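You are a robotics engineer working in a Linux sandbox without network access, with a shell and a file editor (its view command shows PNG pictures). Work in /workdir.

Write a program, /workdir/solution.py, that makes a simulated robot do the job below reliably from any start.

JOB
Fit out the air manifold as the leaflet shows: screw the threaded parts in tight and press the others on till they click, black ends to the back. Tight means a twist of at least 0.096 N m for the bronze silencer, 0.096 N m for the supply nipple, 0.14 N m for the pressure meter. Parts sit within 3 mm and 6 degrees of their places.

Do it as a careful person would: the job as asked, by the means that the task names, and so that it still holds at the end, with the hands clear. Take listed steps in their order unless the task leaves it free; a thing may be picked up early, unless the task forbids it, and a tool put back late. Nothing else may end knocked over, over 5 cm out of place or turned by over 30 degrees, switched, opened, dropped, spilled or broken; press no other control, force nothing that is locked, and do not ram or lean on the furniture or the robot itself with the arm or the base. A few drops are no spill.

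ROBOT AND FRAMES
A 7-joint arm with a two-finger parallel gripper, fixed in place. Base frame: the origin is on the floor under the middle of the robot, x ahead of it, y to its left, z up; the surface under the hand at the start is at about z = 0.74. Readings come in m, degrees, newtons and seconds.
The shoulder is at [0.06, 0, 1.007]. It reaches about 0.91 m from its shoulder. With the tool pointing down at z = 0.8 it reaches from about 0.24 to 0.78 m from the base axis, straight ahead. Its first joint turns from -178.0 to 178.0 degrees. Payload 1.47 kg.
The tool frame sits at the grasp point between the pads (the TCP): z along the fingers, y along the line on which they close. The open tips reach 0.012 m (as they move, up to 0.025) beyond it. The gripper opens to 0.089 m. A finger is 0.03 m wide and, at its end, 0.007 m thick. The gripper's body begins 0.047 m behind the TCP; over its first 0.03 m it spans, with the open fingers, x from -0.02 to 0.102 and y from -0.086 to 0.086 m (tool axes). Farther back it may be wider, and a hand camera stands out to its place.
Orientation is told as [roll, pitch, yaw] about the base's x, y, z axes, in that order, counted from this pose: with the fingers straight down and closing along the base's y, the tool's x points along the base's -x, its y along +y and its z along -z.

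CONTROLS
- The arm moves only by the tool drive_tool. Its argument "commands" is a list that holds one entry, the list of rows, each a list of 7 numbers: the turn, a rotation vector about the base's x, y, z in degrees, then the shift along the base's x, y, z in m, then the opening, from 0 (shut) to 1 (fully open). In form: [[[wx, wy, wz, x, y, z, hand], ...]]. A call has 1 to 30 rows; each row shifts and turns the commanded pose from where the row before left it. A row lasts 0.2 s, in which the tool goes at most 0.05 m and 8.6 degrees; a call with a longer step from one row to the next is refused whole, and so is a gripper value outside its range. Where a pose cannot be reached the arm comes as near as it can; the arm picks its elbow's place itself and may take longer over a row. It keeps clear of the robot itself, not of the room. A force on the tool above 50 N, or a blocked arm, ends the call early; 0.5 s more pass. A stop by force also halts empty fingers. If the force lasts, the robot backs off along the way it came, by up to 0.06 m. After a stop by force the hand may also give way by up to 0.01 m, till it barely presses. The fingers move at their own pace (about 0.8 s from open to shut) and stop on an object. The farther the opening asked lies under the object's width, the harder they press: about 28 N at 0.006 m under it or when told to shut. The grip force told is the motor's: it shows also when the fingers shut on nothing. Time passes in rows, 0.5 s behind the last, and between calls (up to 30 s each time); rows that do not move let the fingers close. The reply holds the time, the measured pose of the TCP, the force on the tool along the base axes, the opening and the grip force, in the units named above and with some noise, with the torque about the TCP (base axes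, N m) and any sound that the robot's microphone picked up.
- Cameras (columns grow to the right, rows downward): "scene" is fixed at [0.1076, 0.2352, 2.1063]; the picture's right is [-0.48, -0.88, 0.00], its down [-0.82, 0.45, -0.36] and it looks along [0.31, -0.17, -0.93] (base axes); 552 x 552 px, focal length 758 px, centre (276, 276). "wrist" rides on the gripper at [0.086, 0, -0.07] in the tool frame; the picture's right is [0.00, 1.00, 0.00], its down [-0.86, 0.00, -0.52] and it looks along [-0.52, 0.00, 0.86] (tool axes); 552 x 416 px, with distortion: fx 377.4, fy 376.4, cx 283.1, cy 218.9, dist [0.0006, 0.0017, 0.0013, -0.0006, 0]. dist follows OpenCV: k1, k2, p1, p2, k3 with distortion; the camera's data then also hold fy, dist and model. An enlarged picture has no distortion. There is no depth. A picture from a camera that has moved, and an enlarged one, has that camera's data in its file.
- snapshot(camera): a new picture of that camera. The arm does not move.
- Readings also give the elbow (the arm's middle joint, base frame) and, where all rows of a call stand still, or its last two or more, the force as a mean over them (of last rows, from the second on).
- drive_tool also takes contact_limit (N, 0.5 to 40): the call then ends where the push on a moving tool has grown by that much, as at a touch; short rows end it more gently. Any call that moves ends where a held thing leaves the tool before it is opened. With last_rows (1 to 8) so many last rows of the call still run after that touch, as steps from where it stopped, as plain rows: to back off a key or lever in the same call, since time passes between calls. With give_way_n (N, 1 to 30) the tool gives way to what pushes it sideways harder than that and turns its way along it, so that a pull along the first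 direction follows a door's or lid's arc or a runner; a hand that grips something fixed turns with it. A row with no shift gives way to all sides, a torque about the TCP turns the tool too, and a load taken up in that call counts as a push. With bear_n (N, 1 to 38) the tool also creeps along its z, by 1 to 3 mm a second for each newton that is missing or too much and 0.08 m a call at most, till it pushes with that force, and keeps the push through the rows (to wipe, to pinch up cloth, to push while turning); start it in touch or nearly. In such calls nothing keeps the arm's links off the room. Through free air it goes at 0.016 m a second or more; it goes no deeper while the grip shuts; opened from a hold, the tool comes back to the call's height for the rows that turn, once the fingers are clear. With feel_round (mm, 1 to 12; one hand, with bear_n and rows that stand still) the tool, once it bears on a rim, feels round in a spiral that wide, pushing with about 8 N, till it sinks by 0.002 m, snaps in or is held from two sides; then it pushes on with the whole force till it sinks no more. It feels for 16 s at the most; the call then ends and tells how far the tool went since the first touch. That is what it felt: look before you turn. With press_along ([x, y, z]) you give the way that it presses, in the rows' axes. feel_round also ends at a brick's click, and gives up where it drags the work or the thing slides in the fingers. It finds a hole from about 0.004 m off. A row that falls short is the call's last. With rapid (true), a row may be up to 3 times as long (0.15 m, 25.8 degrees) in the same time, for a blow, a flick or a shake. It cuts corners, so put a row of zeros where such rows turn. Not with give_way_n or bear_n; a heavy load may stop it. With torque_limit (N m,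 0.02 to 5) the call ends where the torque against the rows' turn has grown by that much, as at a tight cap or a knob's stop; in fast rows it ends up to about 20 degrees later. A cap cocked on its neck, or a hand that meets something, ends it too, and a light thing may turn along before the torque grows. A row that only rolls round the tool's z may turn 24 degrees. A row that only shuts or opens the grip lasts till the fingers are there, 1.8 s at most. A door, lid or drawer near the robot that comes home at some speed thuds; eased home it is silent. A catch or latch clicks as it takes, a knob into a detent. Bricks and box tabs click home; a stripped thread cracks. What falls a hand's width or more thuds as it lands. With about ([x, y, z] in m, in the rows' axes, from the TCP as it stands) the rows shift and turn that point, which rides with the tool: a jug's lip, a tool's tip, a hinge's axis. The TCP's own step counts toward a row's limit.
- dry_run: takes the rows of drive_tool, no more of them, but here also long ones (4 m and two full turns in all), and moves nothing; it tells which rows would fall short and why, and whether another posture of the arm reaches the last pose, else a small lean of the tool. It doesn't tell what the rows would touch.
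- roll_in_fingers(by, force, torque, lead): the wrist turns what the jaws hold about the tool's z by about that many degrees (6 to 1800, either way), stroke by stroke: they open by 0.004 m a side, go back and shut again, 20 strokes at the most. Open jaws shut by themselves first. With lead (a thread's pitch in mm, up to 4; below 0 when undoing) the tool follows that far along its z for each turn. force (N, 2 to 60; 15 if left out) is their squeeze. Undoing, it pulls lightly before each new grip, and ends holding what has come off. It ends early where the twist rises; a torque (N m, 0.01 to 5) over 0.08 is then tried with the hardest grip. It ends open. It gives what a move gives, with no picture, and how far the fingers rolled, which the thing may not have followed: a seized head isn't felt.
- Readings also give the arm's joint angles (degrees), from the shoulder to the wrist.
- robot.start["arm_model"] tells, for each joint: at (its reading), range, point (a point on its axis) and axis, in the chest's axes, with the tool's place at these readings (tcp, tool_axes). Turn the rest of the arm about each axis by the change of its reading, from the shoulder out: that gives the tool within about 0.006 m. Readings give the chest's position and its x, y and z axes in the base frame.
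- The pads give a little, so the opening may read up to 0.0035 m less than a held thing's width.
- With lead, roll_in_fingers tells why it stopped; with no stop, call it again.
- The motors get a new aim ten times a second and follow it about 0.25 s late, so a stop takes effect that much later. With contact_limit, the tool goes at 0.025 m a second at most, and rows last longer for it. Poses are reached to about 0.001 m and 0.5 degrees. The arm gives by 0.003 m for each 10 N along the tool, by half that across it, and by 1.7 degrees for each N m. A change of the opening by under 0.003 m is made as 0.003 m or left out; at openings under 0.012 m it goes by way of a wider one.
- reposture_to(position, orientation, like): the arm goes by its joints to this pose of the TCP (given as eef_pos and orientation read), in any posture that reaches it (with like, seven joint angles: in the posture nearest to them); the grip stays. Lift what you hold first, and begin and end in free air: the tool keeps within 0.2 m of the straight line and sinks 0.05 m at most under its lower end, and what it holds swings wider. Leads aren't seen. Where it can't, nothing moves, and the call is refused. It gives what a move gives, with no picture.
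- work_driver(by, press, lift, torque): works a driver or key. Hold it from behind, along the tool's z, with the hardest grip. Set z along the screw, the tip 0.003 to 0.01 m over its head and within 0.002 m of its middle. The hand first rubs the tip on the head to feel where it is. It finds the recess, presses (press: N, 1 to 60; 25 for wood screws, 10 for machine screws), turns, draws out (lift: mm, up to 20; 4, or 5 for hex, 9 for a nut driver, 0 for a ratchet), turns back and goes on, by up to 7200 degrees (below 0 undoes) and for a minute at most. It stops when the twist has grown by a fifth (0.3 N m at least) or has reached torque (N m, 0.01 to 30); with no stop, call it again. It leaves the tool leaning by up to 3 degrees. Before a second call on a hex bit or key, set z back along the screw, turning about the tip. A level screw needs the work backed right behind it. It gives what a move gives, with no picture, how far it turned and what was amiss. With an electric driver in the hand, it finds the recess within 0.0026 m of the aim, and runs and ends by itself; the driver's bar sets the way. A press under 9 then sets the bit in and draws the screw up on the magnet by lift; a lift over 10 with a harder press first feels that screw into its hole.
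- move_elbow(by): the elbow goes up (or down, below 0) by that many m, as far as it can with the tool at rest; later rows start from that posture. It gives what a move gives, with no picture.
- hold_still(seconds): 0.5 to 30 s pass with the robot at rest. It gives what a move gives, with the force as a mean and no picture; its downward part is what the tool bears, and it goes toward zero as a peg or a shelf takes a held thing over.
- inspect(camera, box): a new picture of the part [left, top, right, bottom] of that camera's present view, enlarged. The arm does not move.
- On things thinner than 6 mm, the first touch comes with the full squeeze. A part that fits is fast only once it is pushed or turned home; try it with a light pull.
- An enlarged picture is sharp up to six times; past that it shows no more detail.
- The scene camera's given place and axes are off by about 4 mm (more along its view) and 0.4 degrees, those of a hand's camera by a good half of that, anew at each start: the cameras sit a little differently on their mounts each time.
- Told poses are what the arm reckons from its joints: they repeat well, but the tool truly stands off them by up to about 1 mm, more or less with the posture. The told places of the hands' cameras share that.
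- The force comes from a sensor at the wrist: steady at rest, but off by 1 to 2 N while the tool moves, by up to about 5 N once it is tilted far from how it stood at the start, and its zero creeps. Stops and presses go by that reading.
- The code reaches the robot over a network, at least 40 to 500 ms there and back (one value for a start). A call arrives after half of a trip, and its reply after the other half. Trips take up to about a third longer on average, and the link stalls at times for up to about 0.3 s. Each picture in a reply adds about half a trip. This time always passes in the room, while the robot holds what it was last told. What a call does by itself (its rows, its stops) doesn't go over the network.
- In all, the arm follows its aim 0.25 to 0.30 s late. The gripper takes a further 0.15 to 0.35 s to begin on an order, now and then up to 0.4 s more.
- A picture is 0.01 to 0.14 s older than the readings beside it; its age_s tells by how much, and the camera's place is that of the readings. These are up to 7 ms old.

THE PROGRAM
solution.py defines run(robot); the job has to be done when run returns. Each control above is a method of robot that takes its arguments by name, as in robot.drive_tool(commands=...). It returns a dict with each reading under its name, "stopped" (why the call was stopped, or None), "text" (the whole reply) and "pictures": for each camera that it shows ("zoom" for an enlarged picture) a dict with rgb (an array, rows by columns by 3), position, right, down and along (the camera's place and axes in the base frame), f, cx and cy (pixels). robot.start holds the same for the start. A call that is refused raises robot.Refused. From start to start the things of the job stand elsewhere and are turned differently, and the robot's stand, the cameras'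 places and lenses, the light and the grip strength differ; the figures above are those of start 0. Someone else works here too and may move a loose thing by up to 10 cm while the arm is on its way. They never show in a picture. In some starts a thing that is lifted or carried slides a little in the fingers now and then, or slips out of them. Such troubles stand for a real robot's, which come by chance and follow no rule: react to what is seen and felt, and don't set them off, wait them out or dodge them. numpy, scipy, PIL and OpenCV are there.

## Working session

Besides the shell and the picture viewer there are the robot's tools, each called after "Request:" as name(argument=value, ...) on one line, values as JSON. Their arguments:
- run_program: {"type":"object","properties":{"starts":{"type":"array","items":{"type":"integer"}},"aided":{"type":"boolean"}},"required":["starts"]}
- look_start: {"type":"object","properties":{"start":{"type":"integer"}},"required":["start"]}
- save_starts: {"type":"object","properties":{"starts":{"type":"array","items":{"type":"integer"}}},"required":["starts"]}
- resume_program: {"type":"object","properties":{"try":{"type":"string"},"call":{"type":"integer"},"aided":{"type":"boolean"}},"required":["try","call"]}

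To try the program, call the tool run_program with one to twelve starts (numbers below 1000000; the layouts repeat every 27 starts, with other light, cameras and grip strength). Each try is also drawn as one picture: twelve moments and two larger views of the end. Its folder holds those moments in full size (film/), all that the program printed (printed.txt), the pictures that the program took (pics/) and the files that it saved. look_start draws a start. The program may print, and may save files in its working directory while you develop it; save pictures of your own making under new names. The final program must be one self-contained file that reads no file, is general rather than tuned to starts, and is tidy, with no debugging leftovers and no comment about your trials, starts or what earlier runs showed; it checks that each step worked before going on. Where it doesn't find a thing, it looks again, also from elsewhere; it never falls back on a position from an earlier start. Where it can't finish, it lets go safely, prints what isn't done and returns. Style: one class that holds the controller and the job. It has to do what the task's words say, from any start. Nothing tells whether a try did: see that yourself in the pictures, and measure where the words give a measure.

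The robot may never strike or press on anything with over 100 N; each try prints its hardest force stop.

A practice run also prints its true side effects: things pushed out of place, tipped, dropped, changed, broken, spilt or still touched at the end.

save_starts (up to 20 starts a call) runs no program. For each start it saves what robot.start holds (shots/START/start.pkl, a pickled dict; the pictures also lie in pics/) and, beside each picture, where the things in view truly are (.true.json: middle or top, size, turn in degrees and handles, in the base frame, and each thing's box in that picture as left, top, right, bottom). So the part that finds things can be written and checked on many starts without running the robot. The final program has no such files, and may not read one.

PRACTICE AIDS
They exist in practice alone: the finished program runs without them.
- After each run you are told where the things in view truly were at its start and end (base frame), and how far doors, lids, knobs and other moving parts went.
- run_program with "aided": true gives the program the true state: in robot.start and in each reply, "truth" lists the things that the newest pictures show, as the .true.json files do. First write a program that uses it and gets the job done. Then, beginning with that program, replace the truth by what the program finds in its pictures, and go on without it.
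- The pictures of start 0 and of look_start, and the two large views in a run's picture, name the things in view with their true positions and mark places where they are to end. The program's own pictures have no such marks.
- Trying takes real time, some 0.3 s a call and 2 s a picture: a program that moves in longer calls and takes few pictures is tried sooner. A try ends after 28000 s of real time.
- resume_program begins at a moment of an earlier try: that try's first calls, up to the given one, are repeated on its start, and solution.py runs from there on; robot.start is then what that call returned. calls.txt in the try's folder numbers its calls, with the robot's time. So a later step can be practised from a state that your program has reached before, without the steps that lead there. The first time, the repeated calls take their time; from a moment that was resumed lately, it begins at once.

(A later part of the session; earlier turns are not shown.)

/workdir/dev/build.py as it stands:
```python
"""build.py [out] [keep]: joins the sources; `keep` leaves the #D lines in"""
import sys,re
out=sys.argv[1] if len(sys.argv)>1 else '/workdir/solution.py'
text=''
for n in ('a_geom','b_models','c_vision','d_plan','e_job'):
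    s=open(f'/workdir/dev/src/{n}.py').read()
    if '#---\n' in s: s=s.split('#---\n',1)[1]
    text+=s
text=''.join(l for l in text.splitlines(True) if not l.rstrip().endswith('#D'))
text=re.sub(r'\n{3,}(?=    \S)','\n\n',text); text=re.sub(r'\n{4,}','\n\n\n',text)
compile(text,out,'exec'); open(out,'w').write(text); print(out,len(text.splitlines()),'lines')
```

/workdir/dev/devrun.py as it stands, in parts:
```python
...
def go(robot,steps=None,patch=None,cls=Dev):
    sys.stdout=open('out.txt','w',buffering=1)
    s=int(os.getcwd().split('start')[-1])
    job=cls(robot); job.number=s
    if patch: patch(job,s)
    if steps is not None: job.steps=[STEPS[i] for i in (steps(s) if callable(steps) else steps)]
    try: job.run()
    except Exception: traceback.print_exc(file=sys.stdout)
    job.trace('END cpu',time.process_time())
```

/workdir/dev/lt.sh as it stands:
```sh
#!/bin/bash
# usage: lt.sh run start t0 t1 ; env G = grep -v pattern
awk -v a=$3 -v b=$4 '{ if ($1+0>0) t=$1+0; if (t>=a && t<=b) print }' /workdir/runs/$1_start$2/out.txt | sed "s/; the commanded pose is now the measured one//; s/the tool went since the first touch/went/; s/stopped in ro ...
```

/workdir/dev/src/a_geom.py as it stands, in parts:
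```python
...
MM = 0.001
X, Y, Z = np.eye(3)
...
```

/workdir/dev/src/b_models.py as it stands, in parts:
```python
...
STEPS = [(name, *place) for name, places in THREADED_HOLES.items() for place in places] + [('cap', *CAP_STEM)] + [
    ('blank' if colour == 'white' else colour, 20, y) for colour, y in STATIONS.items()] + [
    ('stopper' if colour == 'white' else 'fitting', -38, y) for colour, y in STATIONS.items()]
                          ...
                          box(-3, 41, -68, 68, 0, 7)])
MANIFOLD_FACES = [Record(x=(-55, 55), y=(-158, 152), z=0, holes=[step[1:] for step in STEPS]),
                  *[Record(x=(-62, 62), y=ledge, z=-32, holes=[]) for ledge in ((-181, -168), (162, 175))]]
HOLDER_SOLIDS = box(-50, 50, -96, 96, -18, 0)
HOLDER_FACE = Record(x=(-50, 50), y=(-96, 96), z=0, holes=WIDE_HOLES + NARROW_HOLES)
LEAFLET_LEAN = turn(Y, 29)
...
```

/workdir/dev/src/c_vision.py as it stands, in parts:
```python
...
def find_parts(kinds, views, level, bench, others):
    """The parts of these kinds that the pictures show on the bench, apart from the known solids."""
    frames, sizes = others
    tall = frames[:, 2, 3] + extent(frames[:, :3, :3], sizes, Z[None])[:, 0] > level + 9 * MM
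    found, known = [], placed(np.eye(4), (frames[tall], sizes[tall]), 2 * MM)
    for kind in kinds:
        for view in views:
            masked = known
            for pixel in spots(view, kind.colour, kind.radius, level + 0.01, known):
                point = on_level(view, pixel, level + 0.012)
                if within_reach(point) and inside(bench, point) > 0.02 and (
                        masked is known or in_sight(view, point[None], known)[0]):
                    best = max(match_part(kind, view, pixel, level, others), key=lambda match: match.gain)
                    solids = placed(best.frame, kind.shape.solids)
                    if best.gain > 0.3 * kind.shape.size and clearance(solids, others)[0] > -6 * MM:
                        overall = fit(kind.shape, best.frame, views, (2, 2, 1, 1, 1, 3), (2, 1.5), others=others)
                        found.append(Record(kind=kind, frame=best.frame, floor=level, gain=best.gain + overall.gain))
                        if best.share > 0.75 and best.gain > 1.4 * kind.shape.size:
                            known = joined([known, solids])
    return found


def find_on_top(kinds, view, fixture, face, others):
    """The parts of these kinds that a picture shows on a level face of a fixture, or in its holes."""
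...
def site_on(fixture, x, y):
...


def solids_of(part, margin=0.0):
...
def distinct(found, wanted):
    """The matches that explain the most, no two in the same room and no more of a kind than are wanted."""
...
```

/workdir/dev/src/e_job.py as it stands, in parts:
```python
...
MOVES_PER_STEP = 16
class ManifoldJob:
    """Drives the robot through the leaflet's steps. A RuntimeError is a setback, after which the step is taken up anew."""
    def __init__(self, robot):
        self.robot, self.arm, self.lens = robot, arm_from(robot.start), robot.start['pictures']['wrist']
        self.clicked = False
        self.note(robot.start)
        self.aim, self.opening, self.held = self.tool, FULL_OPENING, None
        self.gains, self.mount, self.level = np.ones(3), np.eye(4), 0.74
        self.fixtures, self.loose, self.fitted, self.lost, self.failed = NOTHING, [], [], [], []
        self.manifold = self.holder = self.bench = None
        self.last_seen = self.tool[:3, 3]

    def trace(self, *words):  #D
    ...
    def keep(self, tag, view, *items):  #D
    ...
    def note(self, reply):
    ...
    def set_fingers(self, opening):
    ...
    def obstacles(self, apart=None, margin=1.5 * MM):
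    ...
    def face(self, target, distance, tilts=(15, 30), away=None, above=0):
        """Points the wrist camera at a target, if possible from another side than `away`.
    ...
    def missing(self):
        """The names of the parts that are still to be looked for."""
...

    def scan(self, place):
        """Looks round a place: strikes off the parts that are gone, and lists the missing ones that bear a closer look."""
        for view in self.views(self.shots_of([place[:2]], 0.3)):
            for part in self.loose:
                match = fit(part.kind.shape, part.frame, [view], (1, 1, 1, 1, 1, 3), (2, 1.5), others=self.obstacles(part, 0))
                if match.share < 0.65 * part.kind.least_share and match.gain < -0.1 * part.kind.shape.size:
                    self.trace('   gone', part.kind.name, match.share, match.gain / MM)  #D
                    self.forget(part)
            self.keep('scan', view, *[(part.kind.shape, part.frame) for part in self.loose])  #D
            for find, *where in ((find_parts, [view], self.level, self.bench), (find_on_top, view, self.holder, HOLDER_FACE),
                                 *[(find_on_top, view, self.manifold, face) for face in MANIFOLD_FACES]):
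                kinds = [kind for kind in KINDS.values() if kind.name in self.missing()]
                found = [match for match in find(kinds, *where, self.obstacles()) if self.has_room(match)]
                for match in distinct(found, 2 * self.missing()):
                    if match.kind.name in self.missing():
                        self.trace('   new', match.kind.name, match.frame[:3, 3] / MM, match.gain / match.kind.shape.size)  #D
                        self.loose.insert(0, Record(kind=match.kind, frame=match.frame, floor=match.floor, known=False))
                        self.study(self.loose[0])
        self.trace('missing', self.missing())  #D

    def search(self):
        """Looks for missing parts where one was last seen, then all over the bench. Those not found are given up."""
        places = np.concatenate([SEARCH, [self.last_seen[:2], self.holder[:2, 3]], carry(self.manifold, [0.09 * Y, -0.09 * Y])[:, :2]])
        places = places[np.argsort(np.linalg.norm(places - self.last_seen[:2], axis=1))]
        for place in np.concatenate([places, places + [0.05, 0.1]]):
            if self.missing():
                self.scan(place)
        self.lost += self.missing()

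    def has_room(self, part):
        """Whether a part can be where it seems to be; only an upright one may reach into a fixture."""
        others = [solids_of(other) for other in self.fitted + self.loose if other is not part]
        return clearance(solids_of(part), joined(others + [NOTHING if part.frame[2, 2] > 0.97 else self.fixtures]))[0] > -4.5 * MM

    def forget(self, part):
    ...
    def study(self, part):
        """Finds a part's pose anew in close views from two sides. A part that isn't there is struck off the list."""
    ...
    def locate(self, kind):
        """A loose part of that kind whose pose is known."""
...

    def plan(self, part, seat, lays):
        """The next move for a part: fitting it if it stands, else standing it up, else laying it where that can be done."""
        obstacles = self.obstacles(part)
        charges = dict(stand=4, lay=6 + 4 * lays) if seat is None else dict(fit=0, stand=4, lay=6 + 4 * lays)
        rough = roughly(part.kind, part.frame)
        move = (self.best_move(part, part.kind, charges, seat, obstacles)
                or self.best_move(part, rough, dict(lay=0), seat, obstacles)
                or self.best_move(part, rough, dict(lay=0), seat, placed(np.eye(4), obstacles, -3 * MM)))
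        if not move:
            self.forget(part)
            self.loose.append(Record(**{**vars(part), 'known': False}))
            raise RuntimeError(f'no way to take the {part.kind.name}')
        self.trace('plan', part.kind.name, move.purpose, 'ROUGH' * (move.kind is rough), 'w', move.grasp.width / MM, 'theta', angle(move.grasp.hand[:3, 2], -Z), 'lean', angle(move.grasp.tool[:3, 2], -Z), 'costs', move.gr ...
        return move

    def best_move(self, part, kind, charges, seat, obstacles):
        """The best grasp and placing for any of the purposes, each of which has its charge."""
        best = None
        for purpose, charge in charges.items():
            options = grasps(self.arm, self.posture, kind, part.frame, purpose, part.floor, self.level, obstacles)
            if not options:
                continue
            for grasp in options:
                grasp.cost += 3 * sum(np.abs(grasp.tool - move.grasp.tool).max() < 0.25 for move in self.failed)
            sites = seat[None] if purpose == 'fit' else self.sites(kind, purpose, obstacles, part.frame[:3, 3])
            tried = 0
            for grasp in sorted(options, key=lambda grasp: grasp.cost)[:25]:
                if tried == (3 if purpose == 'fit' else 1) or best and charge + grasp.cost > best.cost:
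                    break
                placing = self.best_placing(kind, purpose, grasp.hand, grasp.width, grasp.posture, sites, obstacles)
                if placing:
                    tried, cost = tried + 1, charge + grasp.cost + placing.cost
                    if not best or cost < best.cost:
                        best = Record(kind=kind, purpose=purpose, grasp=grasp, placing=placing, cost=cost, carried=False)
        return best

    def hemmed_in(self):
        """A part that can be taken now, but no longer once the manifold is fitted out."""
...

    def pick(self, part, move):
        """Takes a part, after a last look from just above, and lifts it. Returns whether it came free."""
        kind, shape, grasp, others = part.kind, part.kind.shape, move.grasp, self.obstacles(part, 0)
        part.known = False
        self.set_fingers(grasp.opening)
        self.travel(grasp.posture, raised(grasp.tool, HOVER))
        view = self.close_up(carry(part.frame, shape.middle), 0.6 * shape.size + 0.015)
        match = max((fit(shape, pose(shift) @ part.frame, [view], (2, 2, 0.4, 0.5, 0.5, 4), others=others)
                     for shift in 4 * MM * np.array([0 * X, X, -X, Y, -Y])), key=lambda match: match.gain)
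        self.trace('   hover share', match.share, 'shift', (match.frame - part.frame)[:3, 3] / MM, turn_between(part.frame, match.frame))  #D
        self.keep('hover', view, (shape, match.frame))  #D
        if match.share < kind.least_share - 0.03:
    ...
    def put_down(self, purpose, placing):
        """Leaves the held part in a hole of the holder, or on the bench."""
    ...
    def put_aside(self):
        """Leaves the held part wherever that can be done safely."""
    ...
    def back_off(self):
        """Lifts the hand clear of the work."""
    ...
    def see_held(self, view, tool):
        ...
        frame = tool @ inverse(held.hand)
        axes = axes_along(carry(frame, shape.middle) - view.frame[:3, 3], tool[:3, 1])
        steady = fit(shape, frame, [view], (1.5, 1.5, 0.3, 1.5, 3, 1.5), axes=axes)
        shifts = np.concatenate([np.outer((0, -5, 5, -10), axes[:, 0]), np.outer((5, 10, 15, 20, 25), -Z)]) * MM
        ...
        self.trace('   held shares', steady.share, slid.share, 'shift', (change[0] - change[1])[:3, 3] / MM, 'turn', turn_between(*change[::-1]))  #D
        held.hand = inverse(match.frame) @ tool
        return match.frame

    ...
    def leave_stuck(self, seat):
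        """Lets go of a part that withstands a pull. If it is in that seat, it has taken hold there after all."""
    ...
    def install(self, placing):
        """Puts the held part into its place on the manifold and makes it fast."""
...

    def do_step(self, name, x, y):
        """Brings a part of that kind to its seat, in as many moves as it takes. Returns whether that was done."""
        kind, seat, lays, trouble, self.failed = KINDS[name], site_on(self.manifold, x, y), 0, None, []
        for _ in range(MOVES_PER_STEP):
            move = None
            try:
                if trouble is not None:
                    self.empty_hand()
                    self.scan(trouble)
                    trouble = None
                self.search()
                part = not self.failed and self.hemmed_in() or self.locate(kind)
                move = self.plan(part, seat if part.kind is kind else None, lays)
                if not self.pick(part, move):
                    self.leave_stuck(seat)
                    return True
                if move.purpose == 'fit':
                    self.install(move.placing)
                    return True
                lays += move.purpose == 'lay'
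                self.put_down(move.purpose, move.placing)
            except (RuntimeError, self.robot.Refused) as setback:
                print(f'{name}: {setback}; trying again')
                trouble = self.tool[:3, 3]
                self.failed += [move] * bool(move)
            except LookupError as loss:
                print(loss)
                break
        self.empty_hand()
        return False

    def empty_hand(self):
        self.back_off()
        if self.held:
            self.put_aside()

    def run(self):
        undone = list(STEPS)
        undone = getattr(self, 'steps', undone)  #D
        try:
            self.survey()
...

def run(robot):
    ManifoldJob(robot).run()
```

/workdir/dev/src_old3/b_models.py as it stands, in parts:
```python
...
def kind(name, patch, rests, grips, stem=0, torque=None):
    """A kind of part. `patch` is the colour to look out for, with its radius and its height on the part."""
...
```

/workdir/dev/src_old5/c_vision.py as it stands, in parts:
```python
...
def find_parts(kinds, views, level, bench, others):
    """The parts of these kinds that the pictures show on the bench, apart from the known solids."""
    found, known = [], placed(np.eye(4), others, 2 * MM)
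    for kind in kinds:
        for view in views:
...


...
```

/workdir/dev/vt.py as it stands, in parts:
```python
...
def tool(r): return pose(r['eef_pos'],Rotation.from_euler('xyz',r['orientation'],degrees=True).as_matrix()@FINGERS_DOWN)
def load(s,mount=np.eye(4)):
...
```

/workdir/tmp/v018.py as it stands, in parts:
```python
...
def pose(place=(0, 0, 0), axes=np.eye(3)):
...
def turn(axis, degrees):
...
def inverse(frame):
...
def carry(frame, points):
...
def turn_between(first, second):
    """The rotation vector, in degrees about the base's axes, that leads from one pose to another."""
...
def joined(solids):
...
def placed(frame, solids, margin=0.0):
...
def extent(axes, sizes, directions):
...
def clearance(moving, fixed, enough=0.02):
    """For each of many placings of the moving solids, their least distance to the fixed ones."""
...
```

```bash
cd /workdir/dev; python3 - <<'E'
def sub(f,a,b):
    s=open('src/'+f).read(); assert s.count(a)==1,(f,a,s.count(a)); open('src/'+f,'w').write(s.replace(a,b))
s=open('src/e_job.py').read()
a=s.index("        steady = fit(shape, frame, [view], (1.5, 1.5, 0.3"); b=s.index("        held.hand = inverse(match.frame) @ tool\n")
s=s[:a]+"""        match = fit(shape, frame, [view], (1.5, 1.5, 0.3, 1.5, 3, 1.5), axes=axes)
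        shares = [match.share]  #D
        for way, slides, margin in ((axes[:, 0], (0, -5, 5, -10, 10), 0.08), (-Z, (10, 15, 20, 25), 0.2)):
            slid = max((fit(shape, pose(slide * MM * way) @ frame, [view], (3, 1.5, 0.7, 2, 12, 2), (4, 3, 2, 1.2, 0.8), axes=axes)
                        for slide in slides), key=lambda match: match.gain)
            shares.append(slid.share)  #D
            if slid.share > match.share + margin:
                match = slid
        change = inverse(tool) @ match.frame, inverse(held.hand)  #D
        self.trace('   held shares', np.array(shares), 'shift', (change[0] - change[1])[:3, 3] / MM, 'turn', turn_between(*change[::-1]))  #D
"""+s[b:]
open('src/e_job.py','w').write(s)
E
cat > t6.py <<'E'
# offline: candidates near the manifold's ledges in kept scans
from vt import *
import glob,sys
from multiprocessing import Pool
def fixtures(d):
    M=H=None
    for f in sorted(glob.glob(d+'/k/*site.pkl')):
        v,items,T=pickle.load(open(f,'rb'))
        if items[1][0]=='M' and M is None: M=items[1][1]
        if items[1][0]=='H' and H is None: H=items[1][1]
        if M is not None and H is not None: return M,H
def work(f):
    M,H=fixtures(f.split('/k/')[0])
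    v,items,T=pickle.load(open(f,'rb')); v.rgb=np.float32(v.rgb)
    others=joined([placed(M,MANIFOLD_SOLIDS),placed(H,HOLDER_SOLIDS)]+[placed(fr,MODELS[n].solids,1.5*MM) for n,fr in items])
    level=M[2,3]-.036; bench=np.float32([[.2,-.8],[1,-.8],[1,.8],[.2,.8]])[:,None]
    out=[]; t=time.time()
    for tag,found in (('bench',find_parts(KINDS.values(),[v],level,bench,others)),*[('ledge',find_on_top(KINDS.values(),v,M,face,others)) for face in MANIFOLD_FACES[1:]]):
        for m in distinct(found,2*list(KINDS)):
            p=carry(inverse(M),carry(m.frame,m.kind.shape.middle))/MM
            if abs(p[0])<70 and 150<abs(p[1])<190 or tag=='ledge':
                out.append((tag,m.kind.name,p.round().tolist(),round(m.gain/m.kind.shape.size,2),round(clearance(solids_of(m),others)[0]/MM,1)))
    return f,out,time.time()-t
if __name__=='__main__':
    fs=sorted(glob.glob('/workdir/runs/018_start6/k/*scan.pkl'))[:12]
    for s in (3,4,5,7,8,11,18,19,20,21,22): fs+=sorted(glob.glob(f'/workdir/runs/018_start{s}/k/*scan.pkl'))[:3]
    for f,out,t in Pool(2).imap(work,fs): print(f.split('runs/')[1][:-13],round(t,1),out)
E
OMP_NUM_THREADS=1 python3 t6.py
```

```text
018_start6/k/00510.1 10.5 [('bench', 'nipple', [53.0, -171.0, -14.0], np.float64(1.67), np.float64(-4.8)), ('bench', 'nipple', [3.0, -171.0, -14.0], np.float64(1.09), np.float64(-3.9)), ('bench', 'stopper', [-46.0, -168.0, -28.0], np.float64(1.58), np.float64(-3.8)), ('ledge', 'silencer', [-36.0, -169.0, -23.0], np.float64(2.84), np.float64(-4.3)), ('ledge', 'nipple', [53.0, -171.0, -10.0], np.float64(1.17), np.float64(-3.1)), ('ledge', 'nipple', [1.0, -171.0, -10.0], np.float64(1.09), np.float64(-0.0)), ('ledge', 'meter', [-34.0, 153.0, -13.0], np.float64(1.14), np.float64(-14.5))]
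018_start6/k/00515.0 10.5 [('bench', 'nipple', [1.0, -170.0, -14.0], np.float64(1.2), np.float64(-3.9)), ('bench', 'stopper', [-46.0, -167.0, -28.0], np.float64(1.41), np.float64(-3.8)), ('ledge', 'silencer', [-36.0, -169.0, -23.0], np.float64(2.35), np.float64(-4.2)), ('ledge', 'nipple', [0.0, -171.0, -10.0], np.float64(1.17), np.float64(0.0)), ('ledge', 'nipple', [53.0, -171.0, -10.0], np.float64(0.98), np.float64(-3.1)), ('ledge', 'meter', [-34.0, 154.0, -13.0], np.float64(1.29), np.float64(-14.5))]
018_start6/k/00520.0 10.4 [('bench', 'stopper', [-28.0, -173.0, -22.0], np.float64(1.59), np.float64(-4.0)), ('ledge', 'silencer', [-36.0, -169.0, -23.0], np.float64(2.14), np.float64(-4.2)), ('ledge', 'blank', [24.0, -148.0, -20.0], np.float64(1.32), np.float64(-19.3)), ('ledge', 'blank', [23.0, 157.0, -23.0], np.float64(1.63), np.float64(-7.0))]
018_start6/k/00525.1 7.8 [('bench', 'stopper', [-39.0, -172.0, -28.0], np.float64(2.18), np.float64(-3.9)), ('ledge', 'silencer', [-36.0, -169.0, -23.0], np.float64(1.46), np.float64(-4.3)), ('ledge', 'blank', [20.0, 152.0, -20.0], np.float64(0.97), np.float64(-9.3))]
018_start6/k/00529.9 6.0 [('bench', 'nipple', [5.0, -172.0, -26.0], np.float64(0.76), np.float64(-5.0)), ('bench', 'stopper', [-34.0, -170.0, -28.0], np.float64(1.01), np.float64(-3.9)), ('ledge', 'silencer', [-36.0, -169.0, -23.0], np.float64(1.73), np.float64(-4.2))]
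018_start6/k/00535.0 4.3 [('bench', 'nipple', [4.0, -172.0, -26.0], np.float64(0.99), np.float64(-5.0)), ('ledge', 'nipple', [38.0, -174.0, -22.0], np.float64(1.13), np.float64(-3.6)), ('ledge', 'nipple', [-10.0, -168.0, -22.0], np.float64(0.85), np.float64(-5.6)), ('ledge', 'fitting', [49.0, -153.0, -17.0], np.float64(0.81), np.float64(-13.1))]
018_start6/k/00540.9 9.0 [('ledge', 'nipple', [53.0, -146.0, -10.0], np.float64(1.14), np.float64(-9.3)), ('ledge', 'nipple', [53.0, 149.0, -22.0], np.float64(0.82), np.float64(-8.5))]
018_start6/k/00544.2 2.2 []
018_start6/k/00547.6 7.5 [('bench', 'nipple', [53.0, 157.0, -14.0], np.float64(0.97), np.float64(-5.4)), ('ledge', 'blank', [31.0, 160.0, -20.0], np.float64(1.88), np.float64(-4.2))]
018_start6/k/00553.6 0.1 []
018_start6/k/00557.2 0.0 []
018_start6/k/00561.3 7.0 [('ledge', 'nipple', [-50.0, 142.0, -10.0], np.float64(1.02), np.float64(-10.9)), ('ledge', 'nipple', [56.0, 135.0, -23.0], np.float64(0.78), np.float64(-9.6))]
018_start5/k/01201.5 7.0 [('bench', 'nipple', [40.0, -177.0, -26.0], np.float64(1.88), np.float64(-4.7)), ('ledge', 'nipple', [40.0, -178.0, -22.0], np.float64(1.22), np.float64(-0.7))]
018_start8/k/00052.6 7.1 [('bench', 'nipple', [-28.0, -173.0, -26.0], np.float64(1.53), np.float64(-5.0)), ('bench', 'nipple', [25.0, -174.0, -26.0], np.float64(1.32), np.float64(-4.9)), ('ledge', 'nipple', [-26.0, -176.0, -22.0], np.float64(1.32), np.float64(-1.0)), ('ledge', 'nipple', [24.0, -176.0, -22.0], np.float64(1.14), np.float64(-0.9))]
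018_start8/k/00097.3 2.9 [('bench', 'nipple', [35.0, -176.0, -26.0], np.float64(1.14), np.float64(-4.9)), ('ledge', 'nipple', [32.0, -179.0, -22.0], np.float64(0.88), np.float64(-0.9)), ('ledge', 'nipple', [37.0, -154.0, -22.0], np.float64(0.86), np.float64(-16.2))]
018_start8/k/00162.5 7.4 [('bench', 'blank', [33.0, -169.0, -4.0], np.float64(2.92), np.float64(-3.8)), ('bench', 'blank', [-21.0, -167.0, -27.0], np.float64(1.57), np.float64(-4.8)), ('ledge', 'blank', [41.0, -169.0, -1.0], np.float64(2.57), np.float64(-2.7))]
018_start11/k/00069.8 5.6 [('bench', 'nipple', [-55.0, -166.0, -14.0], np.float64(0.81), np.float64(-4.4)), ('ledge', 'nipple', [-12.0, -194.0, -22.0], np.float64(2.17), np.float64(-12.5)), ('ledge', 'stopper', [-69.0, -188.0, -24.0], np.float64(1.55), np.float64(-13.5)), ('ledge', 'nipple', [-56.0, -167.0, -10.0], np.float64(0.76), np.float64(-2.8))]
018_start11/k/00276.4 0.1 []
018_start11/k/01106.4 1.2 []
018_start18/k/00067.5 9.5 [('bench', 'blank', [-16.0, -173.0, -5.0], np.float64(3.03), np.float64(-4.1)), ('ledge', 'blank', [48.0, -173.0, -1.0], np.float64(2.74), np.float64(-2.8)), ('ledge', 'blank', [-21.0, -169.0, -23.0], np.float64(2.26), np.float64(-2.8))]
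018_start18/k/00487.4 2.4 [('bench', 'blank', [-32.0, -168.0, -5.0], np.float64(1.12), np.float64(-4.8)), ('ledge', 'blank', [-44.0, -158.0, -1.0], np.float64(1.33), np.float64(-15.7)), ('ledge', 'nipple', [-33.0, -176.0, -22.0], np.float64(1.37), np.float64(-0.7))]
018_start19/k/01192.9 6.9 [('ledge', 'meter', [37.0, -146.0, -16.0], np.float64(2.05), np.float64(-24.3)), ('ledge', 'nipple', [-3.0, -168.0, -22.0], np.float64(1.21), np.float64(-1.1))]
018_start19/k/01413.3 4.8 [('bench', 'nipple', [22.0, -174.0, -26.0], np.float64(1.2), np.float64(-5.0)), ('bench', 'nipple', [-23.0, -173.0, -26.0], np.float64(0.97), np.float64(-5.0)), ('ledge', 'nipple', [22.0, -178.0, -22.0], np.float64(0.76), np.float64(-1.1))]
018_start19/k/01768.0 2.0 [('bench', 'nipple', [-44.0, -187.0, -26.0], np.float64(1.41), np.float64(-2.8)), ('ledge', 'blank', [-50.0, -149.0, -23.0], np.float64(2.29), np.float64(-17.1)), ('ledge', 'nipple', [-55.0, -183.0, -10.0], np.float64(0.97), np.float64(0.1))]
018_start20/k/00046.0 7.0 [('bench', 'nipple', [45.0, -165.0, -14.0], np.float64(1.46), np.float64(-3.9)), ('bench', 'nipple', [-36.0, -176.0, -26.0], np.float64(1.14), np.float64(-4.6)), ('ledge', 'nipple', [45.0, -167.0, -10.0], np.float64(1.08), np.float64(-2.2))]
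018_start20/k/00060.8 6.7 [('ledge', 'nipple', [-22.0, -177.0, -22.0], np.float64(1.22), np.float64(-0.7)), ('ledge', 'nipple', [43.0, -167.0, -10.0], np.float64(1.06), np.float64(-1.5)), ('ledge', 'fitting', [40.0, -155.0, -24.0], np.float64(0.82), np.float64(-13.0))]
018_start20/k/01181.9 7.2 []
018_start21/k/00069.1 6.1 [('bench', 'nipple', [-13.0, 164.0, -26.0], np.float64(0.99), np.float64(-4.8)), ('ledge', 'blue', [-61.0, 206.0, -20.0], np.float64(6.14), np.float64(-23.0)), ('ledge', 'nipple', [54.0, 150.0, -10.0], np.float64(0.8), np.float64(-9.2))]
018_start22/k/00294.7 2.6 [('bench', 'nipple', [-35.0, -173.0, -26.0], np.float64(1.2), np.float64(-4.9)), ('ledge', 'nipple', [-37.0, -176.0, -22.0], np.float64(1.09), np.float64(-0.8))]
018_start22/k/00305.1 7.0 []
018_start22/k/00381.9 7.7 [('bench', 'blank', [-1.0, -170.0, -5.0], np.float64(2.56), np.float64(-3.9)), ('bench', 'nipple', [60.0, -158.0, -26.0], np.float64(1.14), np.float64(-5.1)), ('ledge', 'blank', [49.0, -170.0, -1.0], np.float64(2.88), np.float64(-2.9))]
```

```bash
cd /workdir/dev; python3 - <<'E'
def sub(f,a,b):
    s=open('src/'+f).read(); assert s.count(a)==1,(f,a,s.count(a)); open('src/'+f,'w').write(s.replace(a,b))
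sub('c_vision.py',"""    frames, sizes = others
    tall = frames[:, 2, 3] + extent(frames[:, :3, :3], sizes, Z[None])[:, 0] > level + 9 * MM
    found, known = [], placed(np.eye(4), (frames[tall], sizes[tall]), 2 * MM)
""","""    found, known = [], placed(np.eye(4), others, 2 * MM)
""")
sub('b_models.py',"""MANIFOLD_FACES = [Record(x=(-55, 55), y=(-158, 152), z=0, holes=[step[1:] for step in STEPS]),
                  *[Record(x=(-62, 62), y=ledge, z=-32, holes=[]) for ledge in ((-181, -168), (162, 175))]]
""","""MANIFOLD_TOP = Record(x=(-55, 55), y=(-158, 152), z=0, holes=[step[1:] for step in STEPS])
MANIFOLD_NOOKS = [*[Record(x=(-62, 62), y=ledge, z=-32, holes=[]) for ledge in ((-181, -168), (162, 175))],
                  *[Record(x=side, y=(-181, 175), z=-36, holes=[]) for side in ((-76, -65), (65, 76))]]
""")
sub('b_models.py',"HOLDER_FACE","HOLDER_TOP")
sub('e_job.py',"""            for find, *where in ((find_parts, [view], self.level, self.bench), (find_on_top, view, self.holder, HOLDER_FACE),
                                 *[(find_on_top, view, self.manifold, face) for face in MANIFOLD_FACES]):
""","""            for find, *where in ((find_parts, [view], self.level, self.bench), (find_on_top, view, self.holder, HOLDER_TOP),
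                                 *[(find_on_top, view, self.manifold, face) for face in (MANIFOLD_TOP, *nooks)]):
""")
sub('e_job.py',"def scan(self, place):","def scan(self, place, nooks=()):")
sub('e_job.py',"""        \"\"\"Looks for missing parts where one was last seen, then all over the bench. Those not found are given up.\"\"\"
""","""        \"\"\"Looks for missing parts where one was last seen, then all over the bench, then once more and also in the nooks.\"\"\"
""")
sub('e_job.py',"""        for place in np.concatenate([places, places + [0.05, 0.1]]):
            if self.missing():
                self.scan(place)
""","""        for shift, nooks in (((0, 0), ()), ((0.05, -0.1), MANIFOLD_NOOKS)):
            for place in places + shift:
                if self.missing():
                    self.scan(place, nooks)
""")
sub('e_job.py',"else self.fixtures]))[0] > -4.5 * MM","else self.fixtures]))[0] > -5.5 * MM")
E
grep -n -E " 50[3-9]\.| 510\." ../runs/018_start6/calls.txt | cut -c1-150; head -3 ../runs/018_start6/calls.txt | cut -c1-200; ls ../shots; python3 -c "
import pickle; d=pickle.load(open('/workdir/shots/'+__import__('os').listdir('/workdir/shots')[0]+'/start.pkl','rb')); print(d.keys())"
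```

```text
220:220 503.2 s drive_tool
221:221 504.6 s reposture_to
222:222 505.5 s drive_tool
223:223 506.9 s drive_tool
224:224 507.9 s drive_tool
225:225 509.1 s reposture_to
226:226 510.1 s hold_still
227:227 510.2 s snapshot
1 2.4 s reposture_to
2 4.7 s reposture_to
3 5.8 s hold_still
0
1
10
11
12
13
14
15
16
17
18
19
2
20
21
22
23
24
25
26
3
4
5
6
7
8
9
dict_keys(['stopped', 'text', 't', 'eef_pos', 'orientation', 'contact_force', 'ft_torque', 'grip_width', 'gripper_force', 'joint angles', 'elbow', 'chest position', 'chest axes', 'pictures', 'arm_model'])
```

```bash
cd /workdir/dev; python3 - <<'E'
def sub(f,a,b):
    s=open('src/'+f).read(); assert s.count(a)==1,(f,a,s.count(a)); open('src/'+f,'w').write(s.replace(a,b))
sub('e_job.py',"""        if not move:
            self.forget(part)
            self.loose.append(Record(**{**vars(part), 'known': False}))
            raise RuntimeError(f'no way to take the {part.kind.name}')
        self.trace('plan',""","""        if move: self.trace('plan',""")
sub('e_job.py',"""    def plan(self, part, seat, lays):
""","""    def next_move(self, kind, seat, lays):
        \"\"\"The next move of a step: with its own part, unless another one has to be got out of the way first.\"\"\"
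        first = not self.failed and self.hemmed_in() or self.locate(kind)
        gaps = [clearance(solids_of(first), solids_of(part), 0.05)[0] for part in self.loose]
        for part in [self.loose[k] for k in np.argsort(gaps) if gaps[k] < 0.05]:
            move = (part.known or self.study(part)) and self.plan(part, seat if part.kind is kind else None, lays)
            if move:
                return move
        self.forget(first)
        self.loose.append(Record(**{**vars(first), 'known': False}))
        raise RuntimeError(f'no way to take the {first.kind.name}')

    def plan(self, part, seat, lays):
""")
sub('e_job.py',"best = Record(kind=kind, purpose=purpose, grasp=grasp, placing=placing, cost=cost, carried=False)",
  "best = Record(part=part, purpose=purpose, grasp=grasp, placing=placing, cost=cost, carried=False)\n                        best.kind = kind  #D")
sub('e_job.py',"""    def pick(self, part, move):
        \"\"\"Takes a part, after a last look from just above, and lifts it. Returns whether it came free.\"\"\"
        kind, shape, grasp, others = part.kind, part.kind.shape, move.grasp, self.obstacles(part, 0)
""","""    def pick(self, move):
        \"\"\"Takes a part, after a last look from just above, and lifts it. Returns whether it came free.\"\"\"
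        part, grasp = move.part, move.grasp
        kind, shape, others = part.kind, part.kind.shape, self.obstacles(part, 0)
""")
s=open('src/e_job.py').read()
a=s.index("    def do_step(self, name, x, y):"); b=s.index("def run(robot):")
s=s[:a]+'''    def do_step(self, name, x, y):
        """Brings a part of that kind to its seat, in as many moves as it takes. Returns whether that was done."""
        kind, seat, lays, self.failed = KINDS[name], site_on(self.manifold, x, y), 0, []
        for _ in range(MOVES_PER_STEP):
            move = None
            try:
                if self.trouble is not None:
                    self.empty_hand()
                    self.scan(self.trouble)
                    self.trouble = None
                self.search()
                move = self.next_move(kind, seat, lays)
                if not self.pick(move):
                    self.leave_stuck(seat)
                    return True
                if move.purpose == 'fit':
                    self.install(move.placing)
                    return True
                lays += move.purpose == 'lay'
                self.put_down(move.purpose, move.placing)
            except self.setbacks as setback:
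                print(f'{name}: {setback}; trying again')
                self.trouble = self.tool[:3, 3]
                self.failed += [move] * bool(move)
            except LookupError as loss:
                print(loss)
                break
        return False

    def empty_hand(self):
        self.back_off()
        if self.held:
            self.put_aside()

    def withdraw(self):
        """Ends with the hand empty, open and well above the work."""
        for _ in range(3):
            try:
                self.empty_hand()
                self.face(self.manifold[:3, 3], 0.36, above=10)
                self.set_fingers(FULL_OPENING)
                return
            except self.setbacks as setback:
                print(f'withdrawing: {setback}')

    def run(self):
        undone = STEPS
        undone = getattr(self, 'steps', undone)  #D
        try:
            self.survey()
        except self.setbacks as setback:
            print(f'giving up: {setback}')
        else:
            undone = [step for step in undone if not self.do_step(*step)]
            self.withdraw()
        print('not fitted: ' + ', '.join(name for name, _, _ in undone) if undone else 'all parts are fitted')


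'''+s[b:]
s=s.replace("""        kind, seat, lays, self.failed = KINDS[name], site_on(self.manifold, x, y), 0, []
""","""        kind, seat, lays, self.failed = KINDS[name], site_on(self.manifold, x, y), 0, []
        self.trace('=====', name, x, y, 'cpu', time.process_time())  #D
""")
open('src/e_job.py','w').write(s)
sub('e_job.py',"""        self.clicked = False
        self.note(robot.start)
""","""        self.setbacks, self.trouble, self.clicked = (RuntimeError, robot.Refused), None, False
        self.note(robot.start)
""")
E
cat >> devrun.py <<'E'
def resumed(robot,number,done,steps):
    """for resume_program: `done` are the steps already fitted"""
    class R:
        def __getattr__(s,n): return getattr(robot,n)
    first=pickle.load(open(f'/workdir/shots/{number}/start.pkl','rb'))
    r=R(); r.start={**first,**{k:v for k,v in robot.start.items() if k not in ('pictures','arm_model','chest position','chest axes')}}
    class D(Dev):
        def survey(self):
            self.opening=self.width
            self.back_off()
            super().survey()
            for i in done:
                n,x,y=STEPS[i]; self.fitted.append(Record(kind=KINDS[n],frame=site_on(self.manifold,x,y),floor=0,known=True))
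            names=[n for i,(n,_,_) in enumerate(STEPS) if i not in done]; keep=[]
            for p in self.loose:
                if p.kind.name in names and self.has_room(p): names.remove(p.kind.name); keep.append(p)
            self.loose=keep
    go(r,steps,cls=D)
E
sed -i "s/    s=int(os.getcwd().split('start')\[-1\])/    s=int(__import__('re').findall(r'start(\\\\d+)',os.getcwd())[-1])/" devrun.py; grep -n "s=int" devrun.py
cat > ../solution.py <<'E'
import sys; sys.path.insert(0,'/workdir/dev')
import devrun
def run(robot):
    devrun.resumed(robot,6,[0,1],[2,3])
E
python3 build.py ../tmp/x.py; python3 -m pyflakes ../tmp/x.py
```

```text
13:    s=int(__import__('re').findall(r'start(\d+)',os.getcwd())[-1])
../tmp/x.py 1597 lines
python3.13: No module named pyflakes
```

Request:
resume_program(try="018_start6", call=224, aided=true)

```text
start 6: the program ran to its end; ended at 1025 s after 259 calls; force stops 0; side effects: none; picture: runs/019_start6/film.png
truly, at the start (base frame, m): red solenoid valve middle [0.42, 0.413, 0.752], turned -101.0 degrees; green solenoid valve middle [0.496, 0.184, 0.752], turned -16.0 degrees; blue solenoid valve middle [0.381, 0.22, 0.752], turned 5.0 degrees; blanking plate middle [0.727, 0.076, 0.749], turned -153.0 degrees; hose fitting middle [0.724, 0.006, 0.748], turned -137.0 degrees; hose fitting middle [0.546, -0.432, 0.748], turned -158.0 degrees; hose fitting middle [0.718, -0.047, 0.748], turned 139.0 degrees; port stopper middle [0.52, -0.352, 0.748], turned 116.0 degrees; bronze silencer middle [0.536, 0.054, 0.749], turned -56.0 degrees; bronze silencer middle [0.714, -0.125, 0.749], turned 99.0 degrees; supply nipple middle [0.475, -0.217, 0.75], turned 109.0 degrees; pressure meter middle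 [0.756, -0.388, 0.759], turned -149.0 degrees; regulator cap middle [0.684, 0.41, 0.752], turned -168.0 degrees
truly, at the end (base frame, m): red solenoid valve middle [0.42, 0.413, 0.752], turned -101.0 degrees; green solenoid valve middle [0.496, 0.184, 0.752], turned -16.0 degrees; blue solenoid valve middle [0.381, 0.22, 0.752], turned 5.0 degrees; blanking plate middle [0.727, 0.076, 0.749], turned -153.0 degrees; hose fitting middle [0.724, 0.006, 0.748], turned -137.0 degrees; hose fitting middle [0.546, -0.432, 0.748], turned -158.0 degrees; hose fitting middle [0.718, -0.047, 0.748], turned 139.0 degrees; port stopper middle [0.52, -0.352, 0.748], turned 116.0 degrees; bronze silencer middle [0.652, -0.06, 0.79], turned -120.0 degrees; bronze silencer middle [0.578, -0.06, 0.79], turned 16.0 degrees; supply nipple middle [0.615, -0.091, 0.789], turned -90.0 degrees; pressure meter middle [0.585, 0.172, 0.786], turned 26.0 degrees; regulator cap middle [0.684, 0.41, 0.752], turned -168.0 degrees; valve block leaflet middle [0.884, 0.037, 0.873], turned -93.0 degrees
```

```bash
cd /workdir; G='push|missing|site share' W=150 dev/lt.sh 019 6 0 2000 | head -50
```

```text
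 527.6 first 0.3 0.77
 597.0 first 0.82 0.76
 628.0 fixtures 0.86 0.8 0.86 [614.02,50.0,777.43] [613.43,-271.95,759.55] mount [-2.72,-0.11,-0.06]
 628.0 ===== silencer -37 -110 cpu 38.31
 650.6 study silencer shares 0.12 0.16 tilt 179.67 at [666.51,-13.5,763.74] low -0.07
 650.6 REJECT 0.28 False
 653.2 new silencer [640.25,-197.83,759.36] 1.12
 658.7 study silencer shares 1.0 1.0 tilt 0.09 at [640.45,-197.47,772.73] low -9.18
 658.7 plan silencer fit w 22.0 theta 0.03 lean 0.08 costs 1.87 0.22 early 0.0
 665.0 hover share 0.99 shift [0.0,-0.22,-0.29] [-0.33,-0.07,0.44]
 668.4 down [-0.29,-0.87,-0.15] False [0.2,0.0,0.6]
 669.9 grip 21.6 [1.7,-0.8,1.3]
 674.3 >> ['stopped: the held thing left the tool'] F [-0.2,1.1,2.0] w 0.01 z 0.87
silencer: the silencer slipped out of the fingers
 680.8 new silencer [593.19,-84.09,787.59] 3.19
 688.2 study silencer shares 0.99 0.99 tilt 98.73 at [585.47,-73.34,785.96] low -1.33
 688.2 plan silencer lay w 22.0 theta 98.73 lean 0.0 costs 0.24 4.17 early 0.0
 693.4 hover share 0.99 shift [0.19,0.24,0.06] [-0.08,-0.05,0.09]
 696.8 down [-0.03,0.8,0.22] False [-0.1,0.6,0.4]
 698.3 grip 22.1 [-0.4,0.6,0.5]
 709.5 bench True [0.03,-0.1,4.93] [0.2,0.2,0.6]
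 718.8 study silencer shares 0.97 0.97 tilt 96.94 at [398.56,-484.03,750.16] low -0.58
 718.8 plan silencer stand w 16.0 theta 37.94 lean 59.0 costs 4.12 2.37 early 0.0
 727.4 hover share 1.0 shift [-0.52,0.04,-0.03] [-0.01,0.0,-0.04]
 730.8 down [0.57,0.57,-0.3] False [0.0,-1.2,0.3]
 732.3 grip 14.7 [0.3,-1.1,0.3]
 737.0 REFUSED [-81.8,9.5,3.9,137.5,-67.9,-39.1,35.6] [-43.73,28.61,2.99,103.05,-51.54,22.72,-8.63] [0.56,-0.46,0.89] [36.49,5.89,-167.07] True
 747.4 held shares [0.57,0.63,0.11] shift [0.8,-2.65,0.66] turn [0.32,0.43,-0.2]
 752.6 beside True 1.49
 753.6 refit [-2.02,0.03,3.39] [0.13,-0.21,-0.35]
 757.3 entry False [-0.38,-0.41,0.11] early 0.0 [-0.4,-0.2,0.3]
 760.2 plan silencer fit w 22.0 theta 0.03 lean 0.0 costs 1.96 0.22 early 0.0
 765.9 hover share 1.0 shift [-0.06,0.16,0.0] [-0.12,0.08,-0.25]
 769.4 down [-0.22,0.5,-0.06] False [-0.1,0.3,0.4]
 770.8 grip 19.1 [0.0,-1.9,1.3]
 778.9 held shares [0.96,0.95,0.59] shift [-0.0,-1.1,-0.18] turn [-0.97,1.1,-0.06]
 783.3 beside True -0.3
 787.8 entry True [-0.15,-0.11,4.09] early 0.0 [-0.1,-0.1,0.9]
 789.0 upright [-1.02,1.65,0.51] [-0.1,-1.36,-0.01]
 860.0 >> ['fingers rolled: 1063.0','strokes: 8','TIGHT'] F [-0.5,0.3,0.3] w 0.03 z 0.81
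 860.0 rolled 1063.0 [1.62,-1.15,-3.41]
 861.6 proud 0.98 [0.39,0.26,0.02]
 861.6 ===== nipple 0 -141 cpu 47.37
 869.2 study nipple shares 0.66 0.66 tilt 90.59 at [473.75,-216.57,750.53] low -0.46
 869.2 plan nipple stand w 22.0 theta 31.59 lean 59.0 costs 5.07 2.2 early 6.12
 874.6 hover share 0.75 shift [-0.04,-0.15,0.0] [0.03,0.05,-0.24]
 878.0 down [0.31,-0.36,-0.17] False [-0.5,-0.2,-0.1]
 879.5 grip 22.1 [-0.6,-0.1,0.3]
 888.4 held shares [0.86,0.82,0.52] shift [-0.66,0.61,-0.76] turn [0.21,0.22,-0.86]
 892.8 beside True 0.25
```

```bash
cd /workdir/dev; cat > t7.py <<'E'
from t6 import *
import e_job
class Rb:
    Refused=KeyError
    start=pickle.load(open('/workdir/shots/6/start.pkl','rb'))
job=e_job.ManifoldJob(Rb())
d='/workdir/runs/018_start6'
M,H=fixtures(d); job.manifold,job.holder,job.level=M,H,M[2,3]-.036
job.bench=np.float32([[.2,-.8],[1,-.8],[1,.8],[.2,.8]])[:,None]
job.fixtures=joined([placed(M,MANIFOLD_SOLIDS),placed(H,HOLDER_SOLIDS)])
for i in (0,1):
    n,x,y=STEPS[i]; job.fitted.append(Record(kind=KINDS[n],frame=site_on(M,x,y)))
fs=sorted(glob.glob(d+'/k/*scan.pkl'))
hit=None
for f in fs[:50]:
    v,items,T=pickle.load(open(f,'rb')); v.rgb=np.float32(v.rgb)
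    job.loose=[Record(kind=KINDS[n],frame=fr,floor=job.level,known=False) for n,fr in items]
    t=time.time()
    found=[m for face in MANIFOLD_NOOKS for m in find_on_top([KINDS['silencer']],v,M,face,job.obstacles()) if job.has_room(m)]
    found=distinct(found,['silencer']*2)
    if found: print(f[-20:],round(time.time()-t,1),[((carry(m.frame,m.kind.shape.middle)/MM).round().tolist(),round(m.gain/m.kind.shape.size,2)) for m in found]); hit=hit or (found[0],job.loose)
p,job.loose=hit; p.known=True; job.loose.insert(0,p)
m=job.next_move(KINDS['silencer'],site_on(M,-37,-110),0); print(m.purpose,m.grasp.width,m.grasp.tool.round(3))
# the same for other kinds laid on the ledges and along the sides
for name in ('silencer','nipple','fitting','stopper','cap','meter','blank','red'):
    k=KINDS[name]; res=[]
    for (x,y,z,yaw) in ((0,-158,-32,0),(-36,-158,-32,0),(20,152,-32,0),(55,0,-36,90),(-55,0,-36,90),(0,-158,-32,90),(-55,40,-36,0)):
        fr=turn(Z,yaw)@k.rests[0 if k.round else 1]; c=carry(fr,k.shape.corners); 
        sh=np.array([x,y,z])*MM
        if abs(y)>150: sh[1]-= (c[:,1].max()+.0005) if y<0 else (c[:,1].min()-.0005); sh[0]-=c[:,0].mean()
        else: sh[0]-= (c[:,0].max()+.004) if x<0 else (c[:,0].min()-.004); sh[2]+=0.001
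        part=Record(kind=k,frame=M@pose(sh)@fr,floor=M[2,3]+sh[2],known=True); job.loose=[part]
        job.trace=lambda *a:None
        mv=job.plan(part,None,0); res.append(mv and mv.purpose+'R'*(mv.kind is not k))
    print(name,res)
E
OMP_NUM_THREADS=1 python3 t7.py
```

```text
00510.1_026_scan.pkl 1.8 [([577.0, -119.0, 753.0], np.float64(2.84))]
00515.0_027_scan.pkl 1.8 [([577.0, -119.0, 753.0], np.float64(2.35))]
00520.0_028_scan.pkl 2.2 [([577.0, -119.0, 753.0], np.float64(2.14))]
00525.1_029_scan.pkl 1.8 [([577.0, -119.0, 753.0], np.float64(1.46))]
00529.9_030_scan.pkl 0.7 [([577.0, -119.0, 753.0], np.float64(1.73))]
00649.6_055_scan.pkl 1.3 [([577.0, -120.0, 753.0], np.float64(1.53))]
00653.5_056_scan.pkl 0.9 [([578.0, -119.0, 753.0], np.float64(1.96))]
00676.8_063_scan.pkl 0.4 [([578.0, -118.0, 753.0], np.float64(2.8))]
    0.0 HEMMED silencer
    0.0 plan silencer lay  w 45.0 theta 90.0 lean 14.19 costs 5.0 3.76 early 0.0
lay 0.045 [[ 0.1    0.988  0.114  0.574]
 [ 0.973 -0.074 -0.217 -0.124]
 [-0.206  0.133 -0.969  0.776]
 [ 0.     0.     0.     1.   ]]
silencer ['lay', 'lay', 'layR', 'lay', 'lay', 'lay', 'lay']
nipple ['lay', 'lay', 'lay', 'lay', 'lay', 'lay', 'lay']
fitting ['lay', 'lay', 'lay', 'lay', 'lay', 'lay', 'lay']
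stopper ['lay', 'lay', 'lay', 'lay', 'lay', 'lay', 'lay']
cap ['lay', 'lay', 'lay', 'lay', 'lay', 'lay', 'lay']
meter ['lay', 'lay', 'lay', 'lay', 'lay', 'lay', 'lay']
blank ['stand', 'stand', 'lay', 'lay', 'lay', 'lay', 'lay']
red ['stand', 'stand', 'lay', 'lay', 'lay', 'lay', 'lay']
```

```bash
cd /workdir; cp solution.py tmp/stub_resume.py; printf "import sys; sys.path.insert(0,'/workdir/dev')\nimport devrun\ndef run(robot):\n    devrun.go(robot)\n" > tmp/stub.py; python3 dev/build.py; cp solution.py tmp/v020.py
```

```text
/workdir/solution.py 1597 lines
```

Request:
run_program(starts=[39,40,41])

```text
start 39: the program ran to its end; ended at 1877 s after 842 calls; force stops 0; side effects: none; picture: runs/020_start39/film.png
truly, at the start (base frame, m): red solenoid valve middle [0.4, -0.012, 0.752], turned 73.0 degrees; green solenoid valve middle [0.437, 0.125, 0.752], turned -97.0 degrees; blue solenoid valve middle [0.407, 0.219, 0.752], turned -94.0 degrees; blanking plate middle [0.566, 0.282, 0.749], turned 65.0 degrees; hose fitting middle [0.742, -0.186, 0.748], turned 178.0 degrees; hose fitting middle [0.675, -0.157, 0.748], turned -141.0 degrees; hose fitting middle [0.482, 0.014, 0.748], turned 24.0 degrees; port stopper middle [0.49, -0.373, 0.748], turned -161.0 degrees; bronze silencer middle [0.669, 0.011, 0.749], turned 153.0 degrees; bronze silencer middle [0.421, -0.13, 0.749], turned 148.0 degrees; supply nipple middle [0.685, -0.346, 0.75], turned -95.0 degrees; pressure meter middle [0.487, -0.256, 0.759], turned -162.0 degrees; regulator cap middle [0.53, 0.394, 0.752], turned -115.0 degrees
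truly, at the end (base frame, m): red solenoid valve middle [0.585, 0.113, 0.801], turned -90.0 degrees; green solenoid valve middle [0.585, 0.071, 0.801], turned -90.0 degrees; blue solenoid valve middle [0.585, 0.029, 0.801], turned -90.0 degrees; blanking plate middle [0.585, -0.013, 0.785], turned -90.0 degrees; hose fitting middle [0.527, 0.113, 0.782], turned -75.0 degrees; hose fitting middle [0.527, 0.071, 0.782], turned 52.0 degrees; hose fitting middle [0.527, 0.029, 0.782], turned 56.0 degrees; port stopper middle [0.527, -0.013, 0.78], turned 99.0 degrees; bronze silencer middle [0.528, -0.06, 0.79], turned -90.0 degrees; bronze silencer middle [0.602, -0.06, 0.79], turned 75.0 degrees; supply nipple middle [0.565, -0.091, 0.789], turned -59.0 degrees; pressure meter middle [0.535, 0.172, 0.786], turned -107.0 degrees; regulator cap middle [0.598, 0.17, 0.788], turned -147.0 degrees; valve block leaflet middle [0.84, 0.108, 0.873], turned -91.0 degrees
green: the green slipped out of the fingers; trying again
fitting: the fitting slipped out of the fingers; trying again
all parts are fitted

start 40: the program ran to its end; ended at 1767 s after 806 calls; force stops 0; side effects: none; picture: runs/020_start40/film.png
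truly, at the start (base frame, m): red solenoid valve middle [0.404, 0.338, 0.752], turned -134.0 degrees; green solenoid valve middle [0.611, 0.505, 0.752], turned 162.0 degrees; blue solenoid valve middle [0.515, 0.301, 0.752], turned 154.0 degrees; blanking plate middle [0.706, 0.186, 0.749], turned 156.0 degrees; hose fitting middle [0.633, -0.155, 0.748], turned -61.0 degrees; hose fitting middle [0.546, -0.216, 0.748], turned 12.0 degrees; hose fitting middle [0.391, -0.252, 0.748], turned -116.0 degrees; port stopper middle [0.625, -0.45, 0.748], turned -135.0 degrees; bronze silencer middle [0.708, 0.077, 0.749], turned -54.0 degrees; bronze silencer middle [0.477, -0.347, 0.749], turned 48.0 degrees; supply nipple middle [0.692, -0.325, 0.75], turned 164.0 degrees; pressure meter middle [0.772, -0.132, 0.759], turned 158.0 degrees; regulator cap middle [0.658, 0.306, 0.752], turned -175.0 degrees
truly, at the end (base frame, m): red solenoid valve middle [0.635, 0.113, 0.801], turned -90.0 degrees; green solenoid valve middle [0.635, 0.071, 0.801], turned -90.0 degrees; blue solenoid valve middle [0.635, 0.029, 0.801], turned -90.0 degrees; blanking plate middle [0.635, -0.013, 0.785], turned -90.0 degrees; hose fitting middle [0.577, 0.071, 0.782], turned 176.0 degrees; hose fitting middle [0.577, 0.113, 0.782], turned 74.0 degrees; hose fitting middle [0.577, 0.029, 0.782], turned -39.0 degrees; port stopper middle [0.577, -0.013, 0.78], turned 70.0 degrees; bronze silencer middle [0.652, -0.06, 0.79], turned -104.0 degrees; bronze silencer middle [0.578, -0.06, 0.79], turned -105.0 degrees; supply nipple middle [0.615, -0.091, 0.789], turned 89.0 degrees; pressure meter middle [0.585, 0.172, 0.786], turned -177.0 degrees; regulator cap middle [0.648, 0.17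, 0.788], turned 169.0 degrees; valve block leaflet middle [0.873, 0.144, 0.873], turned -83.0 degrees
all parts are fitted

start 41: the program ran to its end; ended at 1819 s after 855 calls; force stops 0; side effects: none; picture: runs/020_start41/film.png
truly, at the start (base frame, m): red solenoid valve middle [0.498, 0.207, 0.752], turned -180.0 degrees; green solenoid valve middle [0.469, 0.129, 0.752], turned 98.0 degrees; blue solenoid valve middle [0.628, 0.423, 0.752], turned -108.0 degrees; blanking plate middle [0.486, 0.307, 0.749], turned -126.0 degrees; hose fitting middle [0.741, -0.207, 0.748], turned -129.0 degrees; hose fitting middle [0.687, 0.025, 0.749], turned 48.0 degrees; hose fitting middle [0.478, -0.269, 0.748], turned 103.0 degrees; port stopper middle [0.746, 0.021, 0.748], turned 116.0 degrees; bronze silencer middle [0.715, -0.042, 0.749], turned 117.0 degrees; bronze silencer middle [0.736, -0.13, 0.749], turned -57.0 degrees; supply nipple middle [0.6, -0.388, 0.75], turned 55.0 degrees; pressure meter middle [0.417, 0.044, 0.759], turned -78.0 degrees; regulator cap middle [0.427, 0.399, 0.752], turned -168.0 degrees
truly, at the end (base frame, m): red solenoid valve middle [0.635, 0.163, 0.801], turned -91.0 degrees; green solenoid valve middle [0.635, 0.121, 0.801], turned -90.0 degrees; blue solenoid valve middle [0.635, 0.079, 0.801], turned -90.0 degrees; blanking plate middle [0.635, 0.037, 0.785], turned -90.0 degrees; hose fitting middle [0.577, 0.121, 0.782], turned -98.0 degrees; hose fitting middle [0.577, 0.079, 0.782], turned -85.0 degrees; hose fitting middle [0.577, 0.163, 0.782], turned 60.0 degrees; port stopper middle [0.577, 0.037, 0.78], turned 83.0 degrees; bronze silencer middle [0.652, -0.01, 0.79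], turned -104.0 degrees; bronze silencer middle [0.578, -0.01, 0.79], turned -88.0 degrees; supply nipple middle [0.615, -0.041, 0.789], turned 74.0 degrees; pressure meter middle [0.585, 0.222, 0.786], turned -18.0 degrees; regulator cap middle [0.648, 0.22, 0.788], turned 167.0 degrees; valve block leaflet middle [0.9, 0.092, 0.873], turned -85.0 degrees
all parts are fitted
```

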